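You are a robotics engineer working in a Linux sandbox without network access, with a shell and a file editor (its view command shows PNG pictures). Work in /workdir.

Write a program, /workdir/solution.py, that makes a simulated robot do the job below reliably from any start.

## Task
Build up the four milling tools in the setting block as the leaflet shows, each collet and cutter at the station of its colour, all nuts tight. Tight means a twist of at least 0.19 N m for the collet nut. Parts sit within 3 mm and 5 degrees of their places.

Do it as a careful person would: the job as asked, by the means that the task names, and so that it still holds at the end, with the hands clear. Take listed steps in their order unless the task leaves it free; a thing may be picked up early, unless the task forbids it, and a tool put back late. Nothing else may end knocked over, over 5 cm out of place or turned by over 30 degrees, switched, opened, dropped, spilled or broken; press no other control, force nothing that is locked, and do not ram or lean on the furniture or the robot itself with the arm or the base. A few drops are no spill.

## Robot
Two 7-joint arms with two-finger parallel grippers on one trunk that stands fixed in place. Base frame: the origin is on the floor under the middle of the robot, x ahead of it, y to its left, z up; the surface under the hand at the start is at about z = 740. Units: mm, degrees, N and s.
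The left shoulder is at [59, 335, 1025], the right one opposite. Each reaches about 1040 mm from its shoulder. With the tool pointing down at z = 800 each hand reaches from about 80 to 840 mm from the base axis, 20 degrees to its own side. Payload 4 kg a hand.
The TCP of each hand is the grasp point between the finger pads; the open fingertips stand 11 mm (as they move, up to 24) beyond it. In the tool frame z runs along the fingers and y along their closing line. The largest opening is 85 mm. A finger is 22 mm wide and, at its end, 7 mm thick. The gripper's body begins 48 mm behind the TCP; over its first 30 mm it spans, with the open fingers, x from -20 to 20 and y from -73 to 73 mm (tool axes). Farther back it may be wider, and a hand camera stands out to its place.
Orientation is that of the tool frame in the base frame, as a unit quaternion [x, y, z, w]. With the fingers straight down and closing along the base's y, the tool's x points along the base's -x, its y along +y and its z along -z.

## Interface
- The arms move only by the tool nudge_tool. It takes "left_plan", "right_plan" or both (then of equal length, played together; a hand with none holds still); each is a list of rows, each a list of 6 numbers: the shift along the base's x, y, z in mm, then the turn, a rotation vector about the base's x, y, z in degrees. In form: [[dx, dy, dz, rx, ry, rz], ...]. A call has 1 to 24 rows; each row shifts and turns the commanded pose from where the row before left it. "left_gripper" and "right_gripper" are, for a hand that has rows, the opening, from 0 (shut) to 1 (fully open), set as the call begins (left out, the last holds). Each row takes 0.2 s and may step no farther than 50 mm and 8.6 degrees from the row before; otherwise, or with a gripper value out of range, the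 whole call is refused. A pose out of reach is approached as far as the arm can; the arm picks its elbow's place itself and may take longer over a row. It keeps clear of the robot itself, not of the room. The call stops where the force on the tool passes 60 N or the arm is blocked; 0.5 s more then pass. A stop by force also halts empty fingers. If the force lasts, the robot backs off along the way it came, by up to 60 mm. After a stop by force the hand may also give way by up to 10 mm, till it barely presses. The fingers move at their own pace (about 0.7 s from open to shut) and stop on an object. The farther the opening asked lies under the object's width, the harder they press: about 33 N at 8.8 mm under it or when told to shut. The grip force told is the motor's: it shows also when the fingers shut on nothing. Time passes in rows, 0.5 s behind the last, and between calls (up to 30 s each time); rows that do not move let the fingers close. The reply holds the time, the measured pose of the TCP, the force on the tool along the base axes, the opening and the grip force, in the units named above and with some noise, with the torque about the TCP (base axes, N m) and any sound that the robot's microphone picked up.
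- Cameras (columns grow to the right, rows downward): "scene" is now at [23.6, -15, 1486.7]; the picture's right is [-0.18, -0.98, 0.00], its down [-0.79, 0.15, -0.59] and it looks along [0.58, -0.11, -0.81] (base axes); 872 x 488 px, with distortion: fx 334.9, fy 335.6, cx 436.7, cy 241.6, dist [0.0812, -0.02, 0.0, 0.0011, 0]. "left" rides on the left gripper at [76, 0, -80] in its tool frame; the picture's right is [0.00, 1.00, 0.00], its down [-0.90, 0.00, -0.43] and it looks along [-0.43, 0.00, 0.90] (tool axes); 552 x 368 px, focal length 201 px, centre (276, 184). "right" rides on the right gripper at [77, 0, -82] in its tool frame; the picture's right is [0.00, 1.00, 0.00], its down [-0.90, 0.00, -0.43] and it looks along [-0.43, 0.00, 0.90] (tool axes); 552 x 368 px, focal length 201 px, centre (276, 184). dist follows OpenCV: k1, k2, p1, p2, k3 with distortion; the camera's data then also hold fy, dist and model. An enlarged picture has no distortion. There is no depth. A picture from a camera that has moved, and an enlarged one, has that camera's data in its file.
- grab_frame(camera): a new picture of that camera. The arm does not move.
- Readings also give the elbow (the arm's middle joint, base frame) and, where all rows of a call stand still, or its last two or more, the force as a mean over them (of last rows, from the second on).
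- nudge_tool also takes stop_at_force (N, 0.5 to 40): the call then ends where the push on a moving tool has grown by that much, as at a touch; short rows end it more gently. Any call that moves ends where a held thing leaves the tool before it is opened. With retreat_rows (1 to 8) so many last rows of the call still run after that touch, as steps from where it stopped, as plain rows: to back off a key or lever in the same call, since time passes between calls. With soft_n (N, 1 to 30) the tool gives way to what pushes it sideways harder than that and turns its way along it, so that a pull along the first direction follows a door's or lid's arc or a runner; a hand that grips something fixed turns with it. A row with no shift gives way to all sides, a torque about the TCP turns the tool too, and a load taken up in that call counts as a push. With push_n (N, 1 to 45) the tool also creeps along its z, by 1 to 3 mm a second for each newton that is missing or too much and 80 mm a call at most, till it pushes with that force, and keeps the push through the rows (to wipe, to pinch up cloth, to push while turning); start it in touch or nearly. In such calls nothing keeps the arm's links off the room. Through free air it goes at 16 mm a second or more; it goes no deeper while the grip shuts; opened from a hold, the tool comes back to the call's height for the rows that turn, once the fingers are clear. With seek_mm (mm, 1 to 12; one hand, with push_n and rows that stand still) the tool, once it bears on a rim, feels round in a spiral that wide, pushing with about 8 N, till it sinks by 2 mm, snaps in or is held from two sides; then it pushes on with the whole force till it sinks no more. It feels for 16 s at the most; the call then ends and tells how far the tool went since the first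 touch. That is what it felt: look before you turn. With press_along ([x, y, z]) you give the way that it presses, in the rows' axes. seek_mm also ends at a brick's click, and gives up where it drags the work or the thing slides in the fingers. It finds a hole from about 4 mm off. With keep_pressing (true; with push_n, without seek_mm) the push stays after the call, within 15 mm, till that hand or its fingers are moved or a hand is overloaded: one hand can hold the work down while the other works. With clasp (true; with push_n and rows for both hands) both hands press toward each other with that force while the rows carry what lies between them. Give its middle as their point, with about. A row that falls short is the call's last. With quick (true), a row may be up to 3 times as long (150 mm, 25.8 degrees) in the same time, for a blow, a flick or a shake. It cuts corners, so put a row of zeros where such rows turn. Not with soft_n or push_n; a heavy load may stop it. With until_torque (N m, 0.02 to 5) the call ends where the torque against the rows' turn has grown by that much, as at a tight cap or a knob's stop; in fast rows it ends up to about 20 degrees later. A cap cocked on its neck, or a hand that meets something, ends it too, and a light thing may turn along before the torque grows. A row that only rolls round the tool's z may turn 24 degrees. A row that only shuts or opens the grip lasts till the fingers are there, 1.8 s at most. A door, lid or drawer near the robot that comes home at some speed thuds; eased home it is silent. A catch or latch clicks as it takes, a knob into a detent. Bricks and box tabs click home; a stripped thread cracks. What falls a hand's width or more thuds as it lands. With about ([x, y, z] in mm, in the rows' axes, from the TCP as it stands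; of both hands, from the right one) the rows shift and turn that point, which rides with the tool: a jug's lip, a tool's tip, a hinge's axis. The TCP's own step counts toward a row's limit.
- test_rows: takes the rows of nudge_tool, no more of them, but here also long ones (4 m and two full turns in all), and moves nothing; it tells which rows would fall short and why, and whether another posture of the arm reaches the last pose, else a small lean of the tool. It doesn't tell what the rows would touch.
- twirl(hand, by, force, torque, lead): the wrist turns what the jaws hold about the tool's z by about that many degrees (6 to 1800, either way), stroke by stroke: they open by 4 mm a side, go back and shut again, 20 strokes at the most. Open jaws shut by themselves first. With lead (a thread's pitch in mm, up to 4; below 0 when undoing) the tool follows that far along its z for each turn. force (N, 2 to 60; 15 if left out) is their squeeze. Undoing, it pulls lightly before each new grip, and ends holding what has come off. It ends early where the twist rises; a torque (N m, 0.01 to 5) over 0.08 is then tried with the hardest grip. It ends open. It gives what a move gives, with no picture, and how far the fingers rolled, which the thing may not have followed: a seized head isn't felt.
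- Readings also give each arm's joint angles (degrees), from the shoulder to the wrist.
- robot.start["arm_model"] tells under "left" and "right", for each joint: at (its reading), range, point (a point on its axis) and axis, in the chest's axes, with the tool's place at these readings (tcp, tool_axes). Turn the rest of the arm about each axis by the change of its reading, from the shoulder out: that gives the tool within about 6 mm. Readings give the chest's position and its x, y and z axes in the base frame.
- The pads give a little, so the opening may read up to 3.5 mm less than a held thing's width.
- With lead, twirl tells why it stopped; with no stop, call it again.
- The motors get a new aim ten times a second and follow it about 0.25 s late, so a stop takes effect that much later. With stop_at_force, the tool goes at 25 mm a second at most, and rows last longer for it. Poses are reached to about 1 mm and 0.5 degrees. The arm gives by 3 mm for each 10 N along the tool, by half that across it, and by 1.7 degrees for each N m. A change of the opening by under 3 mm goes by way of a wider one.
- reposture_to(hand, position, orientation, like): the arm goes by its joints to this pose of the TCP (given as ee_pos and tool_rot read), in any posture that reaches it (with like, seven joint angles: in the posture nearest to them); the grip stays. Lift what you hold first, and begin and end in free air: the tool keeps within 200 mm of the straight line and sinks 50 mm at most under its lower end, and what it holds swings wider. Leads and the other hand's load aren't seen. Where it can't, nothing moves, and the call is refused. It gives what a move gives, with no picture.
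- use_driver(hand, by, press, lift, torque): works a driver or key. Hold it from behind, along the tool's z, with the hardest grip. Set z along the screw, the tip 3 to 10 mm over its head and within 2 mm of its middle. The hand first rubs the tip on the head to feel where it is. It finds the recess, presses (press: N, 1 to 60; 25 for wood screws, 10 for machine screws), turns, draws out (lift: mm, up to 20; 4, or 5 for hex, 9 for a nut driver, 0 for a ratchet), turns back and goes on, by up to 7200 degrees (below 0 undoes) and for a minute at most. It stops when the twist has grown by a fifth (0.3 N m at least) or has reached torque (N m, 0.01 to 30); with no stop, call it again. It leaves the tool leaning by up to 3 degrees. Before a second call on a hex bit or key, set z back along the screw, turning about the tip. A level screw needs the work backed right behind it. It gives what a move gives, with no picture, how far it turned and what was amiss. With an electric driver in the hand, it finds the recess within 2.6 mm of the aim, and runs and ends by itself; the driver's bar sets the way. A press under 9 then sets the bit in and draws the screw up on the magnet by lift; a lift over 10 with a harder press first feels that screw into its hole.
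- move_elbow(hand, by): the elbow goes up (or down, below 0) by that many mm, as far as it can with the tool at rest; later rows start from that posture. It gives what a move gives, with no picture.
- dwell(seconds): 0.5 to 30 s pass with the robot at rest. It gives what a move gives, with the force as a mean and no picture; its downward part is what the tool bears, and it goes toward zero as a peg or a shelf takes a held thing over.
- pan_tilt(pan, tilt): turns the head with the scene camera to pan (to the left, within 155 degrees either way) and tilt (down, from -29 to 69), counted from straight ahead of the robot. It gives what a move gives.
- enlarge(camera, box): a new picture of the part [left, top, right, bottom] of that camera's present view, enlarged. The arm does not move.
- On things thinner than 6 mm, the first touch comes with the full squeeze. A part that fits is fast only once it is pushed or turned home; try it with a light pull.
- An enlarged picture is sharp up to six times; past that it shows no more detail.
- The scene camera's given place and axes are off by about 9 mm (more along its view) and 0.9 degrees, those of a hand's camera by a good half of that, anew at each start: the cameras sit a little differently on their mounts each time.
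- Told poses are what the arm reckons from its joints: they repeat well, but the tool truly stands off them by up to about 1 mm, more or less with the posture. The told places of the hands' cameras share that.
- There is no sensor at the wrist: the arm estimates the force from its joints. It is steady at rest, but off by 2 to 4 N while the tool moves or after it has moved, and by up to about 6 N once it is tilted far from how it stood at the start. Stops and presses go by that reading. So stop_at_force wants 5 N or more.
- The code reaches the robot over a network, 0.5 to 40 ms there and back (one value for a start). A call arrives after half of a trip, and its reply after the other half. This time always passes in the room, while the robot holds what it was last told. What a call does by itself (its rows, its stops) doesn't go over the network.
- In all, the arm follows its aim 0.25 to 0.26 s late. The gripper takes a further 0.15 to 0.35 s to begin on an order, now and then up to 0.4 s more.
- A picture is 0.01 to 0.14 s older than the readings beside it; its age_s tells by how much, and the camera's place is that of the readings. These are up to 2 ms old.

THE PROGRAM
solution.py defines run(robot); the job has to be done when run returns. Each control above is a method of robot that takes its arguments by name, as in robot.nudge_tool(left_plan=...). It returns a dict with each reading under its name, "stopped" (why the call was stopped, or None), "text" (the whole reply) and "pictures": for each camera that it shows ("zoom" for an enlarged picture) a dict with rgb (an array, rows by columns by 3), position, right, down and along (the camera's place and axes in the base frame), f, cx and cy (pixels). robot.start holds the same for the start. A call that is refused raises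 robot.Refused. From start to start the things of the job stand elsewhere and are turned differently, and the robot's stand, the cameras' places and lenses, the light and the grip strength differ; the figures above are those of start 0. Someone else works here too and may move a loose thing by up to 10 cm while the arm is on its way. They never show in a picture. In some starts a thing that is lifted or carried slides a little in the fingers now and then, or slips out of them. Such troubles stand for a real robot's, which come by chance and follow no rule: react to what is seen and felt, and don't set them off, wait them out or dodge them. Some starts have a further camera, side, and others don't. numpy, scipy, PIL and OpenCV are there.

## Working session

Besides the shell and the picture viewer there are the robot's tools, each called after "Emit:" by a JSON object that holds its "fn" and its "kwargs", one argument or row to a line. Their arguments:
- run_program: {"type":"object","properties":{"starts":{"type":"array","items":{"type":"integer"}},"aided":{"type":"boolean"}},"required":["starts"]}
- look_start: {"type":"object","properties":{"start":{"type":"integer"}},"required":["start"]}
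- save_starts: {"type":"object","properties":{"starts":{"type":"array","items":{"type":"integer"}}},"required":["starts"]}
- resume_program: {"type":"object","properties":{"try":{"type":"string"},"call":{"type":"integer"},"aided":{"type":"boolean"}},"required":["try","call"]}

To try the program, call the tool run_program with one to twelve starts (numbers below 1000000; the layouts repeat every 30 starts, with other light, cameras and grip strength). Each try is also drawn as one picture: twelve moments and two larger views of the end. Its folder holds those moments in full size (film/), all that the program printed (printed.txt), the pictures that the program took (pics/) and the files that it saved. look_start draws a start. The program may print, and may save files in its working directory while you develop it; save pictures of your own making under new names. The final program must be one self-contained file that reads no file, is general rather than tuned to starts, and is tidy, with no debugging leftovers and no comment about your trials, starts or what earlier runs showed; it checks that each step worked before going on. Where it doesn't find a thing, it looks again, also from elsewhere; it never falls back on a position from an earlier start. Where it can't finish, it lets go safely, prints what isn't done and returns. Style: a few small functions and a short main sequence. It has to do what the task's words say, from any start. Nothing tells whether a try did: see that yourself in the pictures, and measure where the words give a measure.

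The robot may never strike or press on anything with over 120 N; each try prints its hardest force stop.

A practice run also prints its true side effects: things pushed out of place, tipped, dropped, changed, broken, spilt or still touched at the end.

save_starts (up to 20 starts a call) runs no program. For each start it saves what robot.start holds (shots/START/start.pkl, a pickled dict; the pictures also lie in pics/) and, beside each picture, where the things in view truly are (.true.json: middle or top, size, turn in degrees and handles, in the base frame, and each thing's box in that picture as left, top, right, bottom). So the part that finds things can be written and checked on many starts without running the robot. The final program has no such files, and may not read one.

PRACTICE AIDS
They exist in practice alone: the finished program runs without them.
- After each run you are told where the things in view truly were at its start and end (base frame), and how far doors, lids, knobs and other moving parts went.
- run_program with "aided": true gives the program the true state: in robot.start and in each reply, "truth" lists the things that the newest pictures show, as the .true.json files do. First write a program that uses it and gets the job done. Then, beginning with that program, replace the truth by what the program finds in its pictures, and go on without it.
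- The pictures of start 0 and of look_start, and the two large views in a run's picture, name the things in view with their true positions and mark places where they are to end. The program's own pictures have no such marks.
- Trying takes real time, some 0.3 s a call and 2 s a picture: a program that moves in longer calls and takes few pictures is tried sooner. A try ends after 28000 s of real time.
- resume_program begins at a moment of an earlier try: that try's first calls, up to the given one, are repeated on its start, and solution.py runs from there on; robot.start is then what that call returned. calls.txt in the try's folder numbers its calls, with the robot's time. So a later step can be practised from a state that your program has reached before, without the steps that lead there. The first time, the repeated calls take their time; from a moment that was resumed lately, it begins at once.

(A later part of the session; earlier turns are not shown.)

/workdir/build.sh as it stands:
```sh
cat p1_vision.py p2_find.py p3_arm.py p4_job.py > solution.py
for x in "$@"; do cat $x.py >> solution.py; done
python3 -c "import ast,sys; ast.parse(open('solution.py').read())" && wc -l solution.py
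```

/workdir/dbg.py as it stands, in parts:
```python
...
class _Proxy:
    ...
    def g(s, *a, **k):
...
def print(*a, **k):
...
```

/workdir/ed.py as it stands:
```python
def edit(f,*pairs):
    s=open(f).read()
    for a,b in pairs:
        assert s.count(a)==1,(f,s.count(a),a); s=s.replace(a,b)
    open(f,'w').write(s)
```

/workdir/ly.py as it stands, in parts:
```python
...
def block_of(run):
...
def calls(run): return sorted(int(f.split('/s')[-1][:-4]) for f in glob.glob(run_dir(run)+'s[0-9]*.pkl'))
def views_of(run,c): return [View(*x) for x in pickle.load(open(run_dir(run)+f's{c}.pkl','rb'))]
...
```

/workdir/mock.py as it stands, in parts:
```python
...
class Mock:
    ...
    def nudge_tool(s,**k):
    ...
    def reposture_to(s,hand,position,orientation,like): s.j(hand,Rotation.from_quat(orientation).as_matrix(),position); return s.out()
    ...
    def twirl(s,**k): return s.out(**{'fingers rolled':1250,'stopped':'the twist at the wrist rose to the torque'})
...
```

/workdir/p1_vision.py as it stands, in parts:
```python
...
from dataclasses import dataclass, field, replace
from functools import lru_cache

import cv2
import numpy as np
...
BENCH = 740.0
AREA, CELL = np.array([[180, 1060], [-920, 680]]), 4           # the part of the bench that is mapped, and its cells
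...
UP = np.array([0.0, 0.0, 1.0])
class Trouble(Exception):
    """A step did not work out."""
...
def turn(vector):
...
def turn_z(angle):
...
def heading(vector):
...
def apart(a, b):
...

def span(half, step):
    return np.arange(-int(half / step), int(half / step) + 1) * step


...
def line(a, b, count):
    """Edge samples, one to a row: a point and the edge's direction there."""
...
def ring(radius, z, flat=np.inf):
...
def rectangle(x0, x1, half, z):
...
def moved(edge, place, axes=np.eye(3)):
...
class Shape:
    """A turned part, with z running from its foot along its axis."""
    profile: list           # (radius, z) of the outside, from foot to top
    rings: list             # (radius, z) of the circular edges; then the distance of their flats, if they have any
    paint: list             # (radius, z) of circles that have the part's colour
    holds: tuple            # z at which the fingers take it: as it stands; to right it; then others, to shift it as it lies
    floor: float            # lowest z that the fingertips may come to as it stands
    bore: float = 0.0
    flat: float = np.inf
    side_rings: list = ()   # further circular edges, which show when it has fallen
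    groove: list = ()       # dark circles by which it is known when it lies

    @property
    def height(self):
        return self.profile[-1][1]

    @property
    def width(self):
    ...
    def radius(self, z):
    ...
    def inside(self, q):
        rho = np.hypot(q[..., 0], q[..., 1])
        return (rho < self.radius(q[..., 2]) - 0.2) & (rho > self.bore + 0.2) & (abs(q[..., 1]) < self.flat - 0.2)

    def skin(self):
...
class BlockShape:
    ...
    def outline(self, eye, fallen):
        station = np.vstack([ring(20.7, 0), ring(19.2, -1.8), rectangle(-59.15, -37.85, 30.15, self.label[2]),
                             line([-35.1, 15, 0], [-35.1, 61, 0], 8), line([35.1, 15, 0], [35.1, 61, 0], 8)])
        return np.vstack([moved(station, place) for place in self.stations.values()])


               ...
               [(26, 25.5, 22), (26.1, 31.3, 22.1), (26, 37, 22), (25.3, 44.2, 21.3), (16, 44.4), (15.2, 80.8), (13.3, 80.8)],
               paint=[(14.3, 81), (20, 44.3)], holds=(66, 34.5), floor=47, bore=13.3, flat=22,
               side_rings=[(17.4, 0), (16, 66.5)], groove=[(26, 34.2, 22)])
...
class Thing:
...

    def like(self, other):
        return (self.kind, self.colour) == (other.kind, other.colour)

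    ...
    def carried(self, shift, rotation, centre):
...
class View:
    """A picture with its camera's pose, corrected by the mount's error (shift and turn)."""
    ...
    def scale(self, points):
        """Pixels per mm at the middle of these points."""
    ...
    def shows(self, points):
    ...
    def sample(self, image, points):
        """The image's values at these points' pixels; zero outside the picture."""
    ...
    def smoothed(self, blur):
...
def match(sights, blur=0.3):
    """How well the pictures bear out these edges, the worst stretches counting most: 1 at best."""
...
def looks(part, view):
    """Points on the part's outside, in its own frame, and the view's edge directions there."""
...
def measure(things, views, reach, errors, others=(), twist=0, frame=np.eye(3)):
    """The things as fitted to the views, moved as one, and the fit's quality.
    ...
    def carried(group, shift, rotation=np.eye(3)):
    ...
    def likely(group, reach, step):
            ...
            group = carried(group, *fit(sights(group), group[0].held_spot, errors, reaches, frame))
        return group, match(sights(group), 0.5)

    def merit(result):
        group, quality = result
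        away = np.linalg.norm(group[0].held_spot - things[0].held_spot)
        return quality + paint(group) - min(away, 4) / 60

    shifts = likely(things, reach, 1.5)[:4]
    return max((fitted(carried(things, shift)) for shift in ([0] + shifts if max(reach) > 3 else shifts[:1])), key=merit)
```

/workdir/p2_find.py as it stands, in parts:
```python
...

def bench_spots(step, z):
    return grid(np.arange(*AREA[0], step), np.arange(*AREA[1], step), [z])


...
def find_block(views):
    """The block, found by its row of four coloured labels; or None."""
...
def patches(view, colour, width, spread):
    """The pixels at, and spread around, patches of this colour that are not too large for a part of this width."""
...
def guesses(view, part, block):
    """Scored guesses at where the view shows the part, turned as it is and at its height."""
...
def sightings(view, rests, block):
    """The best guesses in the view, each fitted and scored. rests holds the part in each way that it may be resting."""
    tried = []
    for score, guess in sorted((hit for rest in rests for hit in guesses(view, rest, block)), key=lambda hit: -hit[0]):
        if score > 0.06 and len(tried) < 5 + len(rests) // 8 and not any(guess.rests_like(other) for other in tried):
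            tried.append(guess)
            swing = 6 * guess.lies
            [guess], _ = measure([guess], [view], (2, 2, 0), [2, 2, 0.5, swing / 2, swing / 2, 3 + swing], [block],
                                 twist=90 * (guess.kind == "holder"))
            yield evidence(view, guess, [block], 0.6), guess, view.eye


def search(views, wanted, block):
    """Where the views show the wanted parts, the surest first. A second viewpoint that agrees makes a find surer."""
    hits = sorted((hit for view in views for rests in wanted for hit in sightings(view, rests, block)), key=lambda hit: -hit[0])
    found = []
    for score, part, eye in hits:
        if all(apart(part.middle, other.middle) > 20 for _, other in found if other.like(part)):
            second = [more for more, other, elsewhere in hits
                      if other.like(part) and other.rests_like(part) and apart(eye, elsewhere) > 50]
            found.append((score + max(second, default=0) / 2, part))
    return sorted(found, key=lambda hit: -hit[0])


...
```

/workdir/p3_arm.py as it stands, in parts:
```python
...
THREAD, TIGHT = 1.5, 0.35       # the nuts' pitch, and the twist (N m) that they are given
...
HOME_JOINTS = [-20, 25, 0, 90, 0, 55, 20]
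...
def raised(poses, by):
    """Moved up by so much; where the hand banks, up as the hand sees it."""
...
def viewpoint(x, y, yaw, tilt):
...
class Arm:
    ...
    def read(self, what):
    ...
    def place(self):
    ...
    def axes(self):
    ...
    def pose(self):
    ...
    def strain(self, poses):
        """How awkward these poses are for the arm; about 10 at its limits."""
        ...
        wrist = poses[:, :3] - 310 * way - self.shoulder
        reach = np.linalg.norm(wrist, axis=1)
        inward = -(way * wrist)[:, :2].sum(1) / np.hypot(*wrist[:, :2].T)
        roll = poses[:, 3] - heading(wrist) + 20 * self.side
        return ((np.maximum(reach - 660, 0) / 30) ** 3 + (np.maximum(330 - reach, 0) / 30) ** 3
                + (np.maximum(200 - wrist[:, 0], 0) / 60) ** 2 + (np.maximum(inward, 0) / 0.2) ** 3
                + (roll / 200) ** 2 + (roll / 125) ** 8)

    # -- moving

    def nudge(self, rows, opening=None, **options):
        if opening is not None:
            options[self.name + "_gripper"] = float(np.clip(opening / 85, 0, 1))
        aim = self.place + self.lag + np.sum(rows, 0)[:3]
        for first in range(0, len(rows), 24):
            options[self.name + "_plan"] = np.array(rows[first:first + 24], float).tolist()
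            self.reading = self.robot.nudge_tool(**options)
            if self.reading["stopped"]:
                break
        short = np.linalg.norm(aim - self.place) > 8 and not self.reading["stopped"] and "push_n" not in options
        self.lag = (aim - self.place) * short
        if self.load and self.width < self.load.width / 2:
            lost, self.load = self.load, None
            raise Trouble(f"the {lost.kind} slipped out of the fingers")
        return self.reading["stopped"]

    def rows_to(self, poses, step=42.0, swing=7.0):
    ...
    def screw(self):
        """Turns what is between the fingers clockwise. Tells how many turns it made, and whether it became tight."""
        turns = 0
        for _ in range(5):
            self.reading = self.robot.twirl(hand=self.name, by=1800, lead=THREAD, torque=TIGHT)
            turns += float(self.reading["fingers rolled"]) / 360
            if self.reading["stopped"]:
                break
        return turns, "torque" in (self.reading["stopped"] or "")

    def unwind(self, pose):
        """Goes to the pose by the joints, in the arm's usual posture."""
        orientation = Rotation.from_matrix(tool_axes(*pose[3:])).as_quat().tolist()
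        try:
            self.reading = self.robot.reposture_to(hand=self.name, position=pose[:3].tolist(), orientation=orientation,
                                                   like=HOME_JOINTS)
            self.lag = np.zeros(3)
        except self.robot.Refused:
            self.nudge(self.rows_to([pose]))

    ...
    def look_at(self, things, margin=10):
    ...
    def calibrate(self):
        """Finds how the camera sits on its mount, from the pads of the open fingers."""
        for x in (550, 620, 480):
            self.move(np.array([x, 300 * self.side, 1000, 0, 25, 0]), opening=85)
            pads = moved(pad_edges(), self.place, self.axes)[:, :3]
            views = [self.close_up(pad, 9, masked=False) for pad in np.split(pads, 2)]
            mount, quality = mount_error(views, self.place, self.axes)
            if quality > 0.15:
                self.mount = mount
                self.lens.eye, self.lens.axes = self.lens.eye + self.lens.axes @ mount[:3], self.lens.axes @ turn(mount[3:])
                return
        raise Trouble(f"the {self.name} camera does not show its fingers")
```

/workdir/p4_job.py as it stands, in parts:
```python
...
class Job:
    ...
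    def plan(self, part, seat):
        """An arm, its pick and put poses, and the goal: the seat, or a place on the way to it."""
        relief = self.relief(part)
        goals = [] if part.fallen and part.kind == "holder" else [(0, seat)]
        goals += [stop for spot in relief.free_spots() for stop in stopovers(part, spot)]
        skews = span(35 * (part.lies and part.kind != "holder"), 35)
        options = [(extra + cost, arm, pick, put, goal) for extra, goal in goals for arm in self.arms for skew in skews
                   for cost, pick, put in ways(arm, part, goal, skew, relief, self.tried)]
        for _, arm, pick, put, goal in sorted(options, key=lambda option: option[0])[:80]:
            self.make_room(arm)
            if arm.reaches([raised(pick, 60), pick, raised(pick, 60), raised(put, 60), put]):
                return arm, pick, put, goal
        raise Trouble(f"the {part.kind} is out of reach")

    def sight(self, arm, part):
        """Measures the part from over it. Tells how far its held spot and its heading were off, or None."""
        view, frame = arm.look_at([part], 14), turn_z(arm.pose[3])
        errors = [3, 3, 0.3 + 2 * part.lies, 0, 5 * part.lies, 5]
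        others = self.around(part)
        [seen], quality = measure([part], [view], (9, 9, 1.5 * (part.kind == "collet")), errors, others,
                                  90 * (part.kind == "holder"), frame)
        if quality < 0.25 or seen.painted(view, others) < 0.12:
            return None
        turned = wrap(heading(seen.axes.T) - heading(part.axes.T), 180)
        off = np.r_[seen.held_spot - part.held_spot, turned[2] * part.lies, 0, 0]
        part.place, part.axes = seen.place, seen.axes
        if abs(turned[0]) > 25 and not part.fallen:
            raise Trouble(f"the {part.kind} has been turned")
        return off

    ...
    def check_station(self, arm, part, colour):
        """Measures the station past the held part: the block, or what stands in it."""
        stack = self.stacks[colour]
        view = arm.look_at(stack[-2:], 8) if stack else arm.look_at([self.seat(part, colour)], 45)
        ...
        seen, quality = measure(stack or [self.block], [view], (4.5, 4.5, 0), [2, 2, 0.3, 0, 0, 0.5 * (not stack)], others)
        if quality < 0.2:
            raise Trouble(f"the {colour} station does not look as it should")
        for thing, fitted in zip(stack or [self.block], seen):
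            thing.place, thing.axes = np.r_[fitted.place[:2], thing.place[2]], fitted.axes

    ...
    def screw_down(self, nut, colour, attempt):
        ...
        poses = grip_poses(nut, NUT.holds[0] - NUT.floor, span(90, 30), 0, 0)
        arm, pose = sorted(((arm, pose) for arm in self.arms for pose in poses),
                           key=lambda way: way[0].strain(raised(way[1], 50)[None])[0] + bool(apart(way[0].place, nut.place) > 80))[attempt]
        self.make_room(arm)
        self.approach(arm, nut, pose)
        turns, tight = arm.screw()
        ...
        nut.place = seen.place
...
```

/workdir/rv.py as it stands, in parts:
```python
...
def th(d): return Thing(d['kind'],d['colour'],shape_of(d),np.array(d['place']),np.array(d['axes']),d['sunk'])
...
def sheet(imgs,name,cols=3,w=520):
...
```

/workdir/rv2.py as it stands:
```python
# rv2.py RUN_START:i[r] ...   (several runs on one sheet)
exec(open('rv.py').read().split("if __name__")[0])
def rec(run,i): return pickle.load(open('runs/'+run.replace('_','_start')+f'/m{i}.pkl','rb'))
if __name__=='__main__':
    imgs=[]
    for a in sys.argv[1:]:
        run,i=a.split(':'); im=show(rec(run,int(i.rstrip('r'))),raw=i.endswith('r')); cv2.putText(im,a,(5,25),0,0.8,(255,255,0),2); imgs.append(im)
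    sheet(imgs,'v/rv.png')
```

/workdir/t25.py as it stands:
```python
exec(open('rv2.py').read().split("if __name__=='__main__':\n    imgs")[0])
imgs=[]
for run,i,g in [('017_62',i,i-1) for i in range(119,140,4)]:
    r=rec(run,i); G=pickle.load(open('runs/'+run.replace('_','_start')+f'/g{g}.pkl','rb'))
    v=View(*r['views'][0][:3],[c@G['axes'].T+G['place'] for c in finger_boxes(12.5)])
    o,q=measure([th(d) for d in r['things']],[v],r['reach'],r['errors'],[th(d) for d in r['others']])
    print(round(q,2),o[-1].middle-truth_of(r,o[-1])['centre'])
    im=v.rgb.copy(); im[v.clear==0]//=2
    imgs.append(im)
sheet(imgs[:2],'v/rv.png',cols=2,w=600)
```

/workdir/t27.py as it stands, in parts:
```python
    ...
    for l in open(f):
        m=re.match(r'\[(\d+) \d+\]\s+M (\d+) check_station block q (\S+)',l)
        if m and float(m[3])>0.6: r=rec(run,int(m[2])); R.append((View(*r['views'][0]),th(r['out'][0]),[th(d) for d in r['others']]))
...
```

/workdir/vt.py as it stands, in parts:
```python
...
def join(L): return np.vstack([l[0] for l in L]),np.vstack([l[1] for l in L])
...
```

View /workdir/v/rv.png

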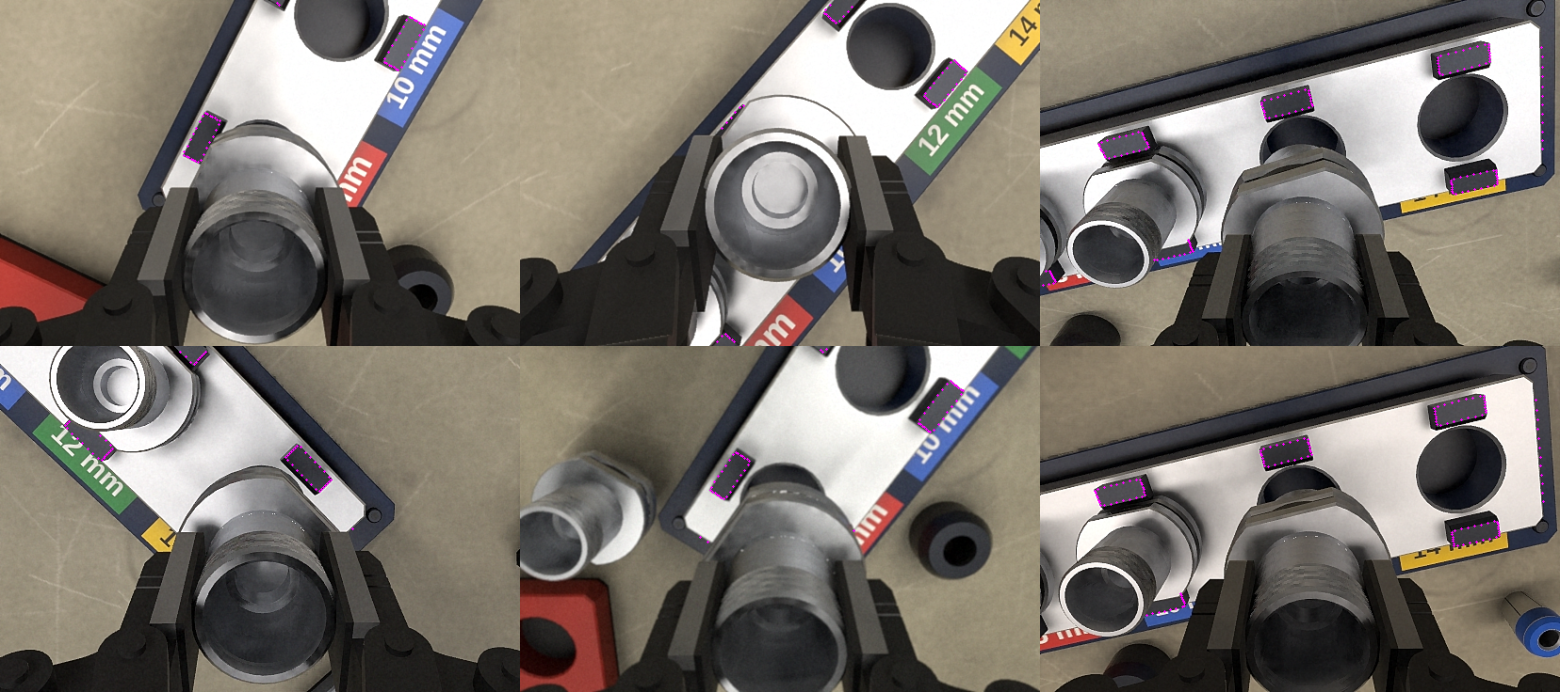

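```bash
cd /workdir && python3 - <<'EOF'
from ed import edit
edit('p1_vision.py',
('''        station = np.vstack([ring(20.7, 0), ring(19.2, -1.8), rectangle(-59.15, -37.85, 30.15, self.label[2]),
                             line([-35.1, 15, 0], [-35.1, 61, 0], 8), line([35.1, 15, 0], [35.1, 61, 0], 8)])
        return np.vstack([moved(station, place) for place in self.stations.values()])
''','''        """The holes, labels and keys, and the sides of the top."""
        station = [ring(20.7, 0), ring(19.2, -1.8), rectangle(-59.15, -37.85, 30.15, self.label[2])]
        station += [rectangle(24.75 * side, 32.75 * side, 10.5, 8.5) for side in (1, -1)]
        return np.vstack([moved(np.vstack(station), place) for place in self.stations.values()]
                         + [line([35.1 * side, -143, 0], [35.1 * side, 143, 0], 48) for side in (1, -1)]
                         + [line([-28, 149.2 * side, 0], [28, 149.2 * side, 0], 16) for side in (1, -1)])
'''),
('''    bore: float = 0.0
''','''    bore: float = 0.0
    blind: float = 0.0      # z at which the bore begins
'''),
('''        return (rho < self.radius(q[..., 2]) - 0.2) & (rho > self.bore + 0.2) & (abs(q[..., 1]) < self.flat - 0.2)
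''','''        bored = (rho < self.bore + 0.2) & (q[..., 2] > self.blind)
        return (rho < self.radius(q[..., 2]) - 0.2) & (abs(q[..., 1]) < self.flat - 0.2) & ~bored
'''),
('bore=13.3, flat=22,','bore=13.3, blind=44, flat=22,'))
edit('p4_job.py',
('''        if quality < 0.2:
            raise Trouble(f"the {colour} station does not look as it should")
        for thing, fitted in zip(stack or [self.block], seen):
''','''        if quality < 0.15:
            raise Trouble(f"the {colour} station does not look as it should")
        for thing, fitted in zip(stack or [self.block], seen if quality > 0.33 else ()):
'''))
EOF
bash build.sh; cat > t28.py <<'EOF'
exec(open('rv2.py').read().split("if __name__=='__main__':\n    imgs")[0])
import re
for f in sorted(glob.glob('runs/01[78]_start*/log.txt')):
    run=f.split('/')[1].replace('_start','_'); out=[]
    for l in open(f):
        m=re.match(r'\[(\d+) \d+\]\s+M (\d+) check_station block q (\S+)',l)
        if m:
            r=rec(run,int(m[2])); [g],q=measure([th(r['things'][0])],[View(*r['views'][0])],r['reach'],r['errors'],[th(d) for d in r['others']])
            true=np.round((g.place[:2]-[30,0])/50)*50+[30,0]
            out.append(f"{m[3]}>{q:.2f} {np.linalg.norm(r['out'][0]['place'][:2]-true):.1f}>{np.linalg.norm(g.place[:2]-true):.1f}")
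    c=calls(run)[0]; b=find_block(views_of(run,c))
    print(run,' | '.join(out),' survey',b.place,f'{heading(b.axes[:,0]):.2f}',flush=True)
EOF
python3 t28.py
```

```text
1391 solution.pyTraceback (most recent call last):
  File "/workdir/t28.py", line 11, in <module>
    c=calls(run)[0]; b=find_block(views_of(run,c))
      ^^^^^
NameError: name 'calls' is not defined
```

```bash
cd /workdir && sed -i '1a exec(open("ly.py").read().split("if __name__")[0].split("import re")[1].split("if __name__")[0]) if 0 else None' t28.py && sed -i '2d' t28.py && python3 - <<'EOF'
s=open('/workdir/t28.py').read()
s=s.replace("import re\n","import re\nexec('import re'+open('ly.py').read().split('import re')[1].split('if __name__')[0])\n",1)
open('/workdir/t28.py','w').write(s)
EOF
python3 t28.py
```

```text
017_62 0.78>0.85 0.6>0.5 | 0.50>0.52 0.8>0.8 | 0.80>0.80 0.4>0.4  survey [ 629.78 -249.84  779.  ] -0.16
017_63 0.35>0.67 0.9>0.9 | 0.74>0.69 1.1>1.1 | 0.80>0.79 0.9>0.9 | 0.79>0.80 0.7>0.7 | 0.81>0.81 0.8>0.9 | 0.84>0.82 0.7>0.7 | 0.81>0.81 0.9>1.0 | 0.82>0.81 0.8>0.8 | 0.69>0.68 0.9>0.9  survey [ 680.57 -249.79  779.  ] 0.00
017_65 0.52>0.66 1.3>1.3 | 0.63>0.70 1.2>1.1 | 0.83>0.76 1.5>1.6  survey [ 631.66 -200.    779.  ] -0.16
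017_67 0.54>0.70 0.2>0.4 | 0.79>0.75 0.6>0.8 | 0.75>0.75 0.6>0.6  survey [ 631.24 -250.62  779.  ] -0.08
017_70 0.79>0.80 0.4>0.4 | 0.82>0.81 0.3>0.3 | 0.70>0.75 0.2>0.3  survey [ 630.03 -200.03  779.  ] 0.02
017_72 0.42>0.59 0.1>0.2 | 0.78>0.79 0.5>0.6 | 0.73>0.73 0.6>0.5  survey [ 581.25 -200.32  779.  ] -0.06
017_76 0.82>0.86 0.7>0.7 | 0.65>0.67 1.6>1.6 | 0.74>0.76 0.9>0.9  survey [ 631.06 -149.44  779.  ] 0.13
018_100 0.75>0.76 0.3>0.3 | 0.83>0.83 0.5>0.5 | 0.81>0.76 0.4>0.5 | 0.69>0.76 0.3>0.2  survey [ 629.4  -200.24  779.  ] 0.00
018_102 0.79>0.77 0.7>0.8 | 0.55>0.70 0.3>0.3 | 0.81>0.80 0.1>0.2 | 0.66>0.72 0.2>0.3  survey [ 579.88 -199.87  779.  ] -0.03
018_103 0.37>0.74 0.5>0.7 | 0.63>0.65 0.5>0.6 | 0.84>0.83 0.3>0.4 | 0.72>0.67 0.6>0.4  survey [ 581.08 -100.01  779.  ] -0.00
018_104 0.75>0.79 0.6>0.7 | 0.62>0.81 0.4>0.4 | 0.64>0.71 0.9>0.8 | 0.76>0.75 0.5>0.6  survey [ 680.16 -199.19  779.  ] 0.09
018_93 0.58>0.76 0.7>0.7 | 0.66>0.68 1.0>0.9 | 0.79>0.77 1.3>1.3 | 0.75>0.68 1.4>1.5  survey [ 681.7  -249.52  779.  ] -0.04
018_95 0.47>0.68 1.1>1.0 | 0.85>0.81 0.5>0.5 | 0.54>0.62 0.0>0.0 | 0.74>0.70 0.3>0.3  survey [ 630.86 -200.54  779.  ] -0.07
018_96 0.76>0.76 1.6>1.7 | 0.84>0.79 1.1>1.1 | 0.82>0.85 1.5>1.6 | 0.67>0.70 1.5>1.6  survey [ 631.46 -149.83  779.  ] -0.04
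018_99 0.62>0.78 1.4>1.4 | 0.59>0.79 0.8>0.9 | 0.80>0.76 0.2>0.2 | 0.21>0.71 5.6>0.9 | 0.45>0.49 1.0>1.1  survey [ 680.13 -199.97  779.  ] 0.02
```

```bash
cd /workdir && ls v | head -50; ls *.png 2>/dev/null | head; ls runs | head -8
```

```text
a.png
b.png
h1.png
h12.png
h18.png
h2.png
h3.png
h7.png
l1.txt
l2.txt
o1.png
o2.png
rv.png
s1.png
s12.png
s18.png
s2.png
s3.png
s7.png
002_start0
003_start0
004_start0
005_start0
006_start1
006_start12
006_start18
006_start2
```

```bash
cd /workdir && cat > t29.py <<'EOF'
exec(open('ly.py').read().split("if __name__=='__main__':\n    for s")[0])
run='018_100'; b=block_of(run); V=views_of(run,calls(run)[0]); p=b.place+[215,0,60]
V=sorted([v for v in V if v.shows(np.array([p,p+[0,90,60],p-[0,90,60],p+[0,90,-60],p-[0,90,-60]])).sum()>=3],key=lambda v:-v.scale(p)*abs(v.axes[0,2]))[:4]
sheet([v.rgb for v in V],'v/rv.png',cols=2,w=760)
EOF
python3 t29.py; ls runs/002_start0/pics runs/003_start0/pics | head -60
```

```text
runs/002_start0/pics:
000_left.json
000_left.png
000_right.json
000_right.png
000_scene.json
000_scene.png
001_zoom.json
001_zoom.png
002_zoom.json
002_zoom.png
003_zoom.json
003_zoom.png
004_zoom.json
004_zoom.png
005_zoom.json
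005_zoom.png
006_zoom.json
006_zoom.png
007_zoom.json
007_zoom.png
008_zoom.json
008_zoom.png
009_zoom.json
009_zoom.png
010_zoom.json
010_zoom.png

runs/003_start0/pics:
000_left.json
000_left.png
000_right.json
000_right.png
000_scene.json
000_scene.png
003_zoom.json
003_zoom.png
006_zoom.json
006_zoom.png
007_zoom.json
007_zoom.png
008_zoom.json
008_zoom.png
010_zoom.json
010_zoom.png
011_zoom.json
011_zoom.png
012_zoom.json
012_zoom.png
014_zoom.json
014_zoom.png
015_zoom.json
015_zoom.png
016_zoom.json
016_zoom.png
019_zoom.json
019_zoom.png
020_zoom.json
020_zoom.png
021_zoom.json
```

View /workdir/v/rv.png

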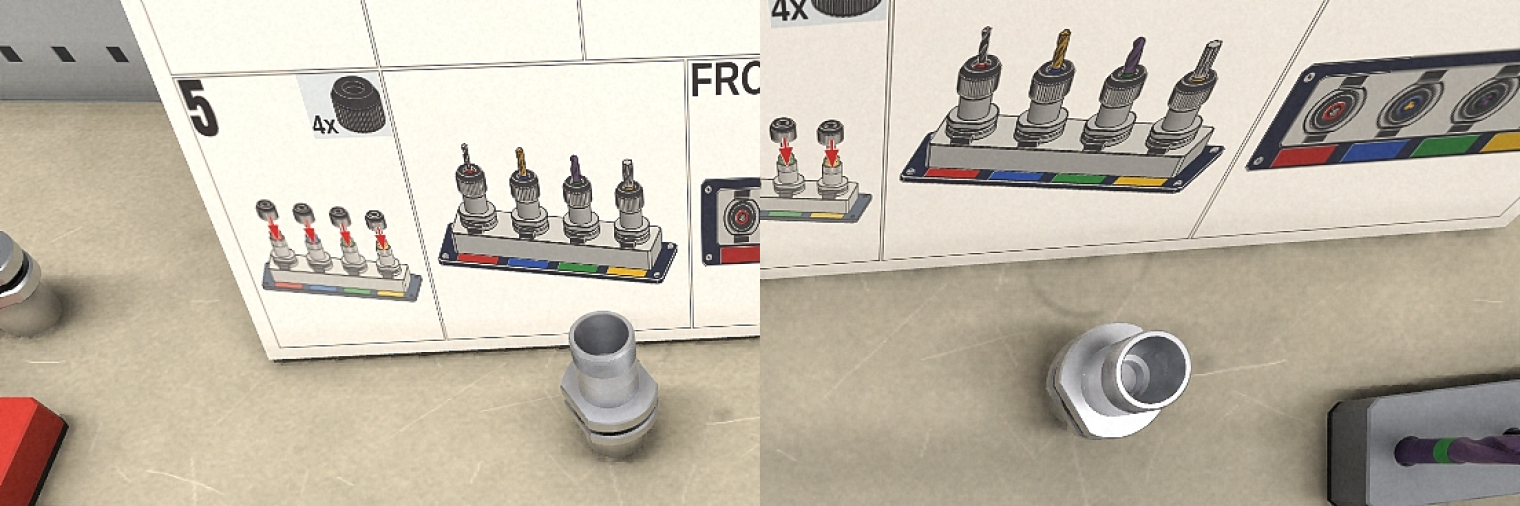

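```bash
cd /workdir && python3 - <<'EOF'
from ed import edit
edit('p3_arm.py',
('''    # -- moving

''','''    # -- moving

    def use(self, control, **arguments):
        """Calls one of the robot's controls and keeps its readings. Tells why it stopped early, if it did."""
        try:
            self.reading = control(**arguments)
        except self.robot.Refused as refusal:
            raise Trouble(f"the {self.name} arm refused a move ({refusal})")
        return self.reading["stopped"]

'''),
('''            self.reading = self.robot.nudge_tool(**options)
            if self.reading["stopped"]:
                break
        short = np.linalg.norm(aim - self.place) > 8 and not self.reading["stopped"] and "push_n" not in options
''','''            stopped = self.use(self.robot.nudge_tool, **options)
            if stopped:
                break
        short = np.linalg.norm(aim - self.place) > 8 and not stopped and "push_n" not in options
'''),
('''out of the fingers")
        return self.reading["stopped"]
''','''out of the fingers")
        return stopped
'''),
('''            self.reading = self.robot.twirl(hand=self.name, by=1800, lead=THREAD, torque=TIGHT)
            turns += float(self.reading["fingers rolled"]) / 360
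            if self.reading["stopped"]:
                break
        return turns, "torque" in (self.reading["stopped"] or "")
''','''            stopped = self.use(self.robot.twirl, hand=self.name, by=1800, lead=THREAD, torque=TIGHT)
            turns += float(self.reading["fingers rolled"]) / 360
            if stopped:
                break
        return turns, "torque" in (stopped or "")
'''),
('''            self.reading = self.robot.reposture_to(hand=self.name, position=pose[:3].tolist(), orientation=orientation,
                                                   like=HOME_JOINTS)
            self.lag = np.zeros(3)
        except self.robot.Refused:
''','''            self.use(self.robot.reposture_to, hand=self.name, position=pose[:3].tolist(), orientation=orientation,
                     like=HOME_JOINTS)
            self.lag = np.zeros(3)
        except Trouble:
'''))
EOF
bash build.sh; awk 'length>120{n++} length>130{print NR": "length} END{print n}' solution.py; python3 -m pyflakes solution.py 2>&1 | head; python3 - <<'EOF'
import ast,re
s=open('/workdir/solution.py').read(); t=ast.parse(s)
names=[n.name for n in ast.walk(t) if isinstance(n,(ast.FunctionDef,ast.ClassDef))]+[x.id for n in t.body if isinstance(n,ast.Assign) for x in ast.walk(n.targets[0]) if isinstance(x,ast.Name)]
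print([n for n in names if len(re.findall(r'\b'+n+r'\b',s))<2], len(names))
print(sorted([(n.end_lineno-n.lineno+1,n.name) for n in ast.walk(t) if isinstance(n,ast.FunctionDef)])[-12:])
EOF
grep -n "twirl" -A3 runs/018_start93/calls.txt | cut -c1-300 | head -12
```

```text
1399 solution.py
881: 133
1308: 131
1362: 139
22
python3.13: No module named pyflakes
['run'] 197
[(17, 'check_load'), (17, 'find_block'), (18, 'run'), (19, 'route'), (20, 'fit_part'), (20, 'prepare'), (21, 'approach'), (21, 'transfer'), (22, 'insert'), (24, 'ways'), (27, 'fit'), (36, 'measure')]
326:326 514.2 s twirl
327:327 568.0 s twirl
328-328 569.1 s nudge_tool
329-329 569.1 s enlarge
330-330 573.4 s test_rows
--
351:351 671.3 s twirl
352:352 712.8 s twirl
353-353 713.9 s nudge_tool
354-354 713.9 s enlarge
355-355 718.3 s test_rows
--
```

```bash
cd /workdir && awk 'length>120{print NR": "$0}' solution.py; grep -ho "'[^']*\(sound\|heard\|crack\|click\|thud\)[^']*'" runs/018_*/log.txt | sort | uniq -c
```

```text
100:     holds: tuple            # z at which the fingers take it: as it stands; to right it; then others, to shift it as it lies
162:                [(26, 25.5, 22), (26.1, 31.3, 22.1), (26, 37, 22), (25.3, 44.2, 21.3), (16, 44.4), (15.2, 80.8), (13.3, 80.8)],
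356:         strip = cv2.remap(self.smoothed(0.9), path[..., 0], path[..., 1], cv2.INTER_CUBIC, borderMode=cv2.BORDER_REPLICATE)
506:     return max((fitted(carried(things, shift)) for shift in ([0] + shifts if max(reach) > 3 else shifts[:1])), key=merit)
559:     pixels = patches(view, colour, part.shape.width * (colour == part.colour), 13 if part.lies or not part.fallen else 41)
586:     hits = sorted((hit for view in views for rests in wanted for hit in sightings(view, rests, block)), key=lambda hit: -hit[0])
606:     rests = [replace(part, place=(BENCH + height) * UP, axes=turn_z(yaw) @ turn([0, 90 - slope, 0]) @ turn_z(90), sunk=-np.inf)
629:     return BENCH + taken * np.clip(heights, 25, 25 + 2.5 * CELL * np.maximum(ndimage.distance_transform_edt(taken) - 2, 0))
814:         self.load = replace(part, place=(part.place - self.place) @ self.axes, axes=self.axes.T @ part.axes, sunk=-np.inf)
833:         """Measures how the part sits in the fingers. It may have slid down; if that does not explain the view, swung."""
841:             return max((recognise(guess, self.load_looks, view, shifts) for guess in guesses), key=lambda scored: scored[0])
847:         [seen], quality = measure([guess], [view], (1.5, 0, 1.5), [1, 0.3, 1, 0.3, 1, 4], (), 8 * (first.kind == "holder"), frame)
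881:         return [viewpoint(*(self.shoulder + turn_z(way + aside) @ [out, 0, 0])[:2], way, np.clip((distance - out - 15) / 4.3, 0, 48))
889:         wide.bench_colour = self.bench_colour = np.float32(np.median(wide.sample(wide.rgb, spots[wide.shows(spots)]), axis=0))
901:                 self.lens.eye, self.lens.axes = self.lens.eye + self.lens.axes @ mount[:3], self.lens.axes @ turn(mount[3:])
998:     cost += np.maximum(4 + 6 * part.fallen - depth, 0) / 2 + arm.strain(raised(picks, 70)) + arm.strain(raised(puts, 70))
1112:         [seen], quality = max((measure([guess], views, (9, 9, 15 * find.lies), errors, others, 90 * (find.kind == "holder"))
1259:         seen, quality = measure(stack or [self.block], [view], (4.5, 4.5, 0), [2, 2, 0.3, 0, 0, 0.5 * (not stack)], others)
1308:         [seen], quality = measure([part], [view], (0.5, 0.5, 12), [0.4, 0.4, 4, 0.5, 0.5, 2], others, 20 * (part.kind == "holder"))
1359:         """Screws the nut down. Tells whether its twist rose at the thread's end: as far as it turned, or as it looks."""
1362:                            key=lambda way: way[0].strain(raised(way[1], 50)[None])[0] + bool(apart(way[0].place, nut.place) > 80))[attempt]
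1367:         [seen], quality = measure([nut], [arm.look_at([nut], 14)], (1.5, 1.5, 7.5), [1, 1, 4, 0, 0, 0], self.stacks[colour][:-1])
```

```bash
cd /workdir && python3 - <<'EOF'
from ed import edit
edit('p1_vision.py',
('''    holds: tuple            # z at which the fingers take it: as it stands; to right it; then others, to shift it as it lies
''','''    holds: tuple            # z at which the fingers take it: as it stands; to right it; others, to shift it as it lies
'''),
('''               [(26, 25.5, 22), (26.1, 31.3, 22.1), (26, 37, 22), (25.3, 44.2, 21.3), (16, 44.4), (15.2, 80.8), (13.3, 80.8)],
''','''               [(26, 25.5, 22), (26.1, 31.3, 22.1), (26, 37, 22), (25.3, 44.2, 21.3),
                (16, 44.4), (15.2, 80.8), (13.3, 80.8)],
'''),
('''        strip = cv2.remap(self.smoothed(0.9), path[..., 0], path[..., 1], cv2.INTER_CUBIC, borderMode=cv2.BORDER_REPLICATE)
''','''        strip = cv2.remap(self.smoothed(0.9), path, None, cv2.INTER_CUBIC, borderMode=cv2.BORDER_REPLICATE)
'''),
('''    shifts = likely(things, reach, 1.5)[:4]
    return max((fitted(carried(things, shift)) for shift in ([0] + shifts if max(reach) > 3 else shifts[:1])), key=merit)
''','''    shifts = likely(things, reach, 1.5)
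    shifts = [0] + shifts[:4] if max(reach) > 3 else shifts[:1]
    return max((fitted(carried(things, shift)) for shift in shifts), key=merit)
'''),
('''def span(half, step):
''','''def score_of(entry):
    return entry[0]


def span(half, step):
'''),
('''    def like(self, other):
''','''    def twist(self, angle):
        """How far to search for its turn about its axis: only a holder's turn shows."""
        return angle if self.kind == "holder" else 0

    def like(self, other):
'''))
edit('p2_find.py',
('''    pixels = patches(view, colour, part.shape.width * (colour == part.colour), 13 if part.lies or not part.fallen else 41)
''','''    on_head = part.fallen and not part.lies
    pixels = patches(view, colour, part.shape.width * (colour == part.colour), 41 if on_head else 13)
'''),
('''    for score, guess in sorted((hit for rest in rests for hit in guesses(view, rest, block)), key=lambda hit: -hit[0]):
''','''    for score, guess in best_first(hit for rest in rests for hit in guesses(view, rest, block)):
'''),
('''                                 twist=90 * (guess.kind == "holder"))''','''                                 guess.twist(90))'''),
('''    hits = sorted((hit for view in views for rests in wanted for hit in sightings(view, rests, block)), key=lambda hit: -hit[0])
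''','''    hits = best_first(hit for view in views for rests in wanted for hit in sightings(view, rests, block))
'''),
('''    return sorted(found, key=lambda hit: -hit[0])
''','''    return best_first(found)
'''),
('''def bench_spots(step, z):
''','''def best_first(hits):
    return sorted(hits, key=score_of, reverse=True)


def bench_spots(step, z):
'''),
('''    rests = [replace(part, place=(BENCH + height) * UP, axes=turn_z(yaw) @ turn([0, 90 - slope, 0]) @ turn_z(90), sunk=-np.inf)
''','''    part = replace(part, sunk=-np.inf)
    rests = [replace(part, place=(BENCH + height) * UP, axes=turn_z(yaw) @ turn([0, 90 - slope, 0]) @ turn_z(90))
'''),
('''    return BENCH + taken * np.clip(heights, 25, 25 + 2.5 * CELL * np.maximum(ndimage.distance_transform_edt(taken) - 2, 0))
''','''    inward = CELL * np.maximum(ndimage.distance_transform_edt(taken) - 2, 0)
    return BENCH + taken * np.clip(heights, 25, 25 + 2.5 * inward)
'''))
edit('p3_arm.py',
('''        self.load = replace(part, place=(part.place - self.place) @ self.axes, axes=self.axes.T @ part.axes, sunk=-np.inf)
''','''        place, axes = (part.place - self.place) @ self.axes, self.axes.T @ part.axes
        self.load = replace(part, place=place, axes=axes, sunk=-np.inf)
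'''),
('''        """Measures how the part sits in the fingers. It may have slid down; if that does not explain the view, swung."""
''','''        """Measures how the part sits in the fingers: it may have slid down or, failing that, swung."""
'''),
('''for guess in guesses), key=lambda scored: scored[0])''','''for guess in guesses), key=score_of)'''),
('''(), 8 * (first.kind == "holder"), frame)''','''(), first.twist(8), frame)'''),
('''        return [viewpoint(*(self.shoulder + turn_z(way + aside) @ [out, 0, 0])[:2], way, np.clip((distance - out - 15) / 4.3, 0, 48))
                for aside, out in zip((-7, 7), outs)]
''','''        tilts = np.clip((distance - outs - 15) / 4.3, 0, 48)
        return [viewpoint(*(self.shoulder + turn_z(way + aside) @ [out, 0, 0])[:2], way, tilt)
                for aside, out, tilt in zip((-7, 7), outs, tilts)]
'''),
('''        wide.bench_colour = self.bench_colour = np.float32(np.median(wide.sample(wide.rgb, spots[wide.shows(spots)]), axis=0))
''','''        colours = wide.sample(wide.rgb, spots[wide.shows(spots)])
        wide.bench_colour = self.bench_colour = np.float32(np.median(colours, axis=0))
'''),
('''                self.mount = mount
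                self.lens.eye, self.lens.axes = self.lens.eye + self.lens.axes @ mount[:3], self.lens.axes @ turn(mount[3:])
''','''                self.mount = mount
                self.lens.eye = self.lens.eye + self.lens.axes @ mount[:3]
                self.lens.axes = self.lens.axes @ turn(mount[3:])
'''))
edit('p4_job.py',
('''    cost += np.maximum(4 + 6 * part.fallen - depth, 0) / 2 + arm.strain(raised(picks, 70)) + arm.strain(raised(puts, 70))
    cost += abs(skew) / 4 + sum(''','''    cost += np.maximum(4 + 6 * part.fallen - depth, 0) / 2 + abs(skew) / 4
    cost += arm.strain(raised(picks, 70)) + arm.strain(raised(puts, 70))
    cost += sum('''),
('''errors, others, 90 * (find.kind == "holder"))''','''errors, others, find.twist(90))'''),
('''                                  90 * (part.kind == "holder"), frame)''','''                                  part.twist(90), frame)'''),
('''others, 20 * (part.kind == "holder"))''','''others, part.twist(20))'''),
('''sorted(options, key=lambda option: option[0])[:80]''','''sorted(options, key=score_of)[:80]'''),
('''        seen, quality = measure(stack or [self.block], [view], (4.5, 4.5, 0), [2, 2, 0.3, 0, 0, 0.5 * (not stack)], others)
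''','''        things = stack or [self.block]
        seen, quality = measure(things, [view], (4.5, 4.5, 0), [2, 2, 0.3, 0, 0, 0.5 * (not stack)], others)
'''),
('zip(stack or [self.block], seen if','zip(things, seen if'),
('''        """Screws the nut down. Tells whether its twist rose at the thread's end: as far as it turned, or as it looks."""
''','''        """Screws the nut down, from another side at each attempt. Tells whether it became tight at the thread's end."""
'''),
('''        arm, pose = sorted(((arm, pose) for arm in self.arms for pose in poses),
                           key=lambda way: way[0].strain(raised(way[1], 50)[None])[0] + bool(apart(way[0].place, nut.place) > 80))[attempt]
''','''        options = [(strain + (apart(arm.place, nut.place) > 80), arm, pose)
                   for arm in self.arms for pose, strain in zip(poses, arm.strain(raised(poses, 50)))]
        _, arm, pose = sorted(options, key=score_of)[attempt]
'''),
('''        [seen], quality = measure([nut], [arm.look_at([nut], 14)], (1.5, 1.5, 7.5), [1, 1, 4, 0, 0, 0], self.stacks[colour][:-1])
''','''        view, others = arm.look_at([nut], 14), self.stacks[colour][:-1]
        [seen], quality = measure([nut], [view], (1.5, 1.5, 7.5), [1, 1, 4, 0, 0, 0], others)
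'''))
EOF
bash build.sh; awk 'length>120{print NR": "$0}' solution.py; python3 mock.py 2 | tail -2; python3 t25.py; python3 t23.py | head -2 | cut -c1-250
```

```text
1424 solution.py
198 calls 1459 rows
0.79 [-0.61  1.22  0.42]
0.67 [-0.88  1.19  0.45]
0.75 [-0.75  1.06  0.46]
0.72 [-0.74  1.23  0.45]
0.76 [-0.51  1.15  0.48]
0.74 [-0.69  1.17  0.49]
375 [ 469 -555 1097] sc 1.6 match 0.42 paint 0.48 [(np.float64(0.0), array([ 543, -400], dtype=int32)), (np.float64(0.44), array([ 547, -378], dtype=int32))] [(np.float64(0.6), array([ 547, -379], dtype=int32), False), (np.float64(0.15), array([ 539,
375 [ 469 -555 1097] sc 1.6 match 0.47 paint 0.48 [(np.float64(0.0), array([ 543, -400], dtype=int32)), (np.float64(0.52), array([ 547, -380], dtype=int32)), (np.float64(-0.01), array([ 559, -358], dtype=int32))] [(np.float64(0.61), array([ 547, -379
```

```bash
cd /workdir && sed -i 's/key=score_of/key=itemgetter(0)/' p?_*.py && python3 - <<'EOF'
from ed import edit
edit('p1_vision.py',('''def score_of(entry):
    return entry[0]


''',''),('from functools import lru_cache\n','from functools import lru_cache\nfrom operator import itemgetter\n'))
EOF
bash build.sh dbg; awk 'length>120{print NR": "$0}' p?_*.py; grep -c "X .*slipped" runs/01[234]_*/log.txt | grep -v ":0"; grep -l "X .*not where" runs/01[234]_*/log.txt; ls -d runs/01[234]_*
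```

```text
1507 solution.py
runs/014_start7/log.txt:1
runs/014_start8/log.txt:3
runs/014_start9/log.txt:1
runs/012_start1/log.txt
runs/012_start13/log.txt
runs/012_start5/log.txt
runs/014_start1/log.txt
runs/014_start10/log.txt
runs/014_start3/log.txt
runs/014_start8/log.txt
runs/014_start9/log.txt
runs/012_start1
runs/012_start13
runs/012_start2
runs/012_start3
runs/012_start5
runs/012_start6
runs/012_start8
runs/012_start9
runs/013_start5
runs/014_start1
runs/014_start10
runs/014_start11
runs/014_start2
runs/014_start3
runs/014_start4
runs/014_start7
runs/014_start8
runs/014_start9
```

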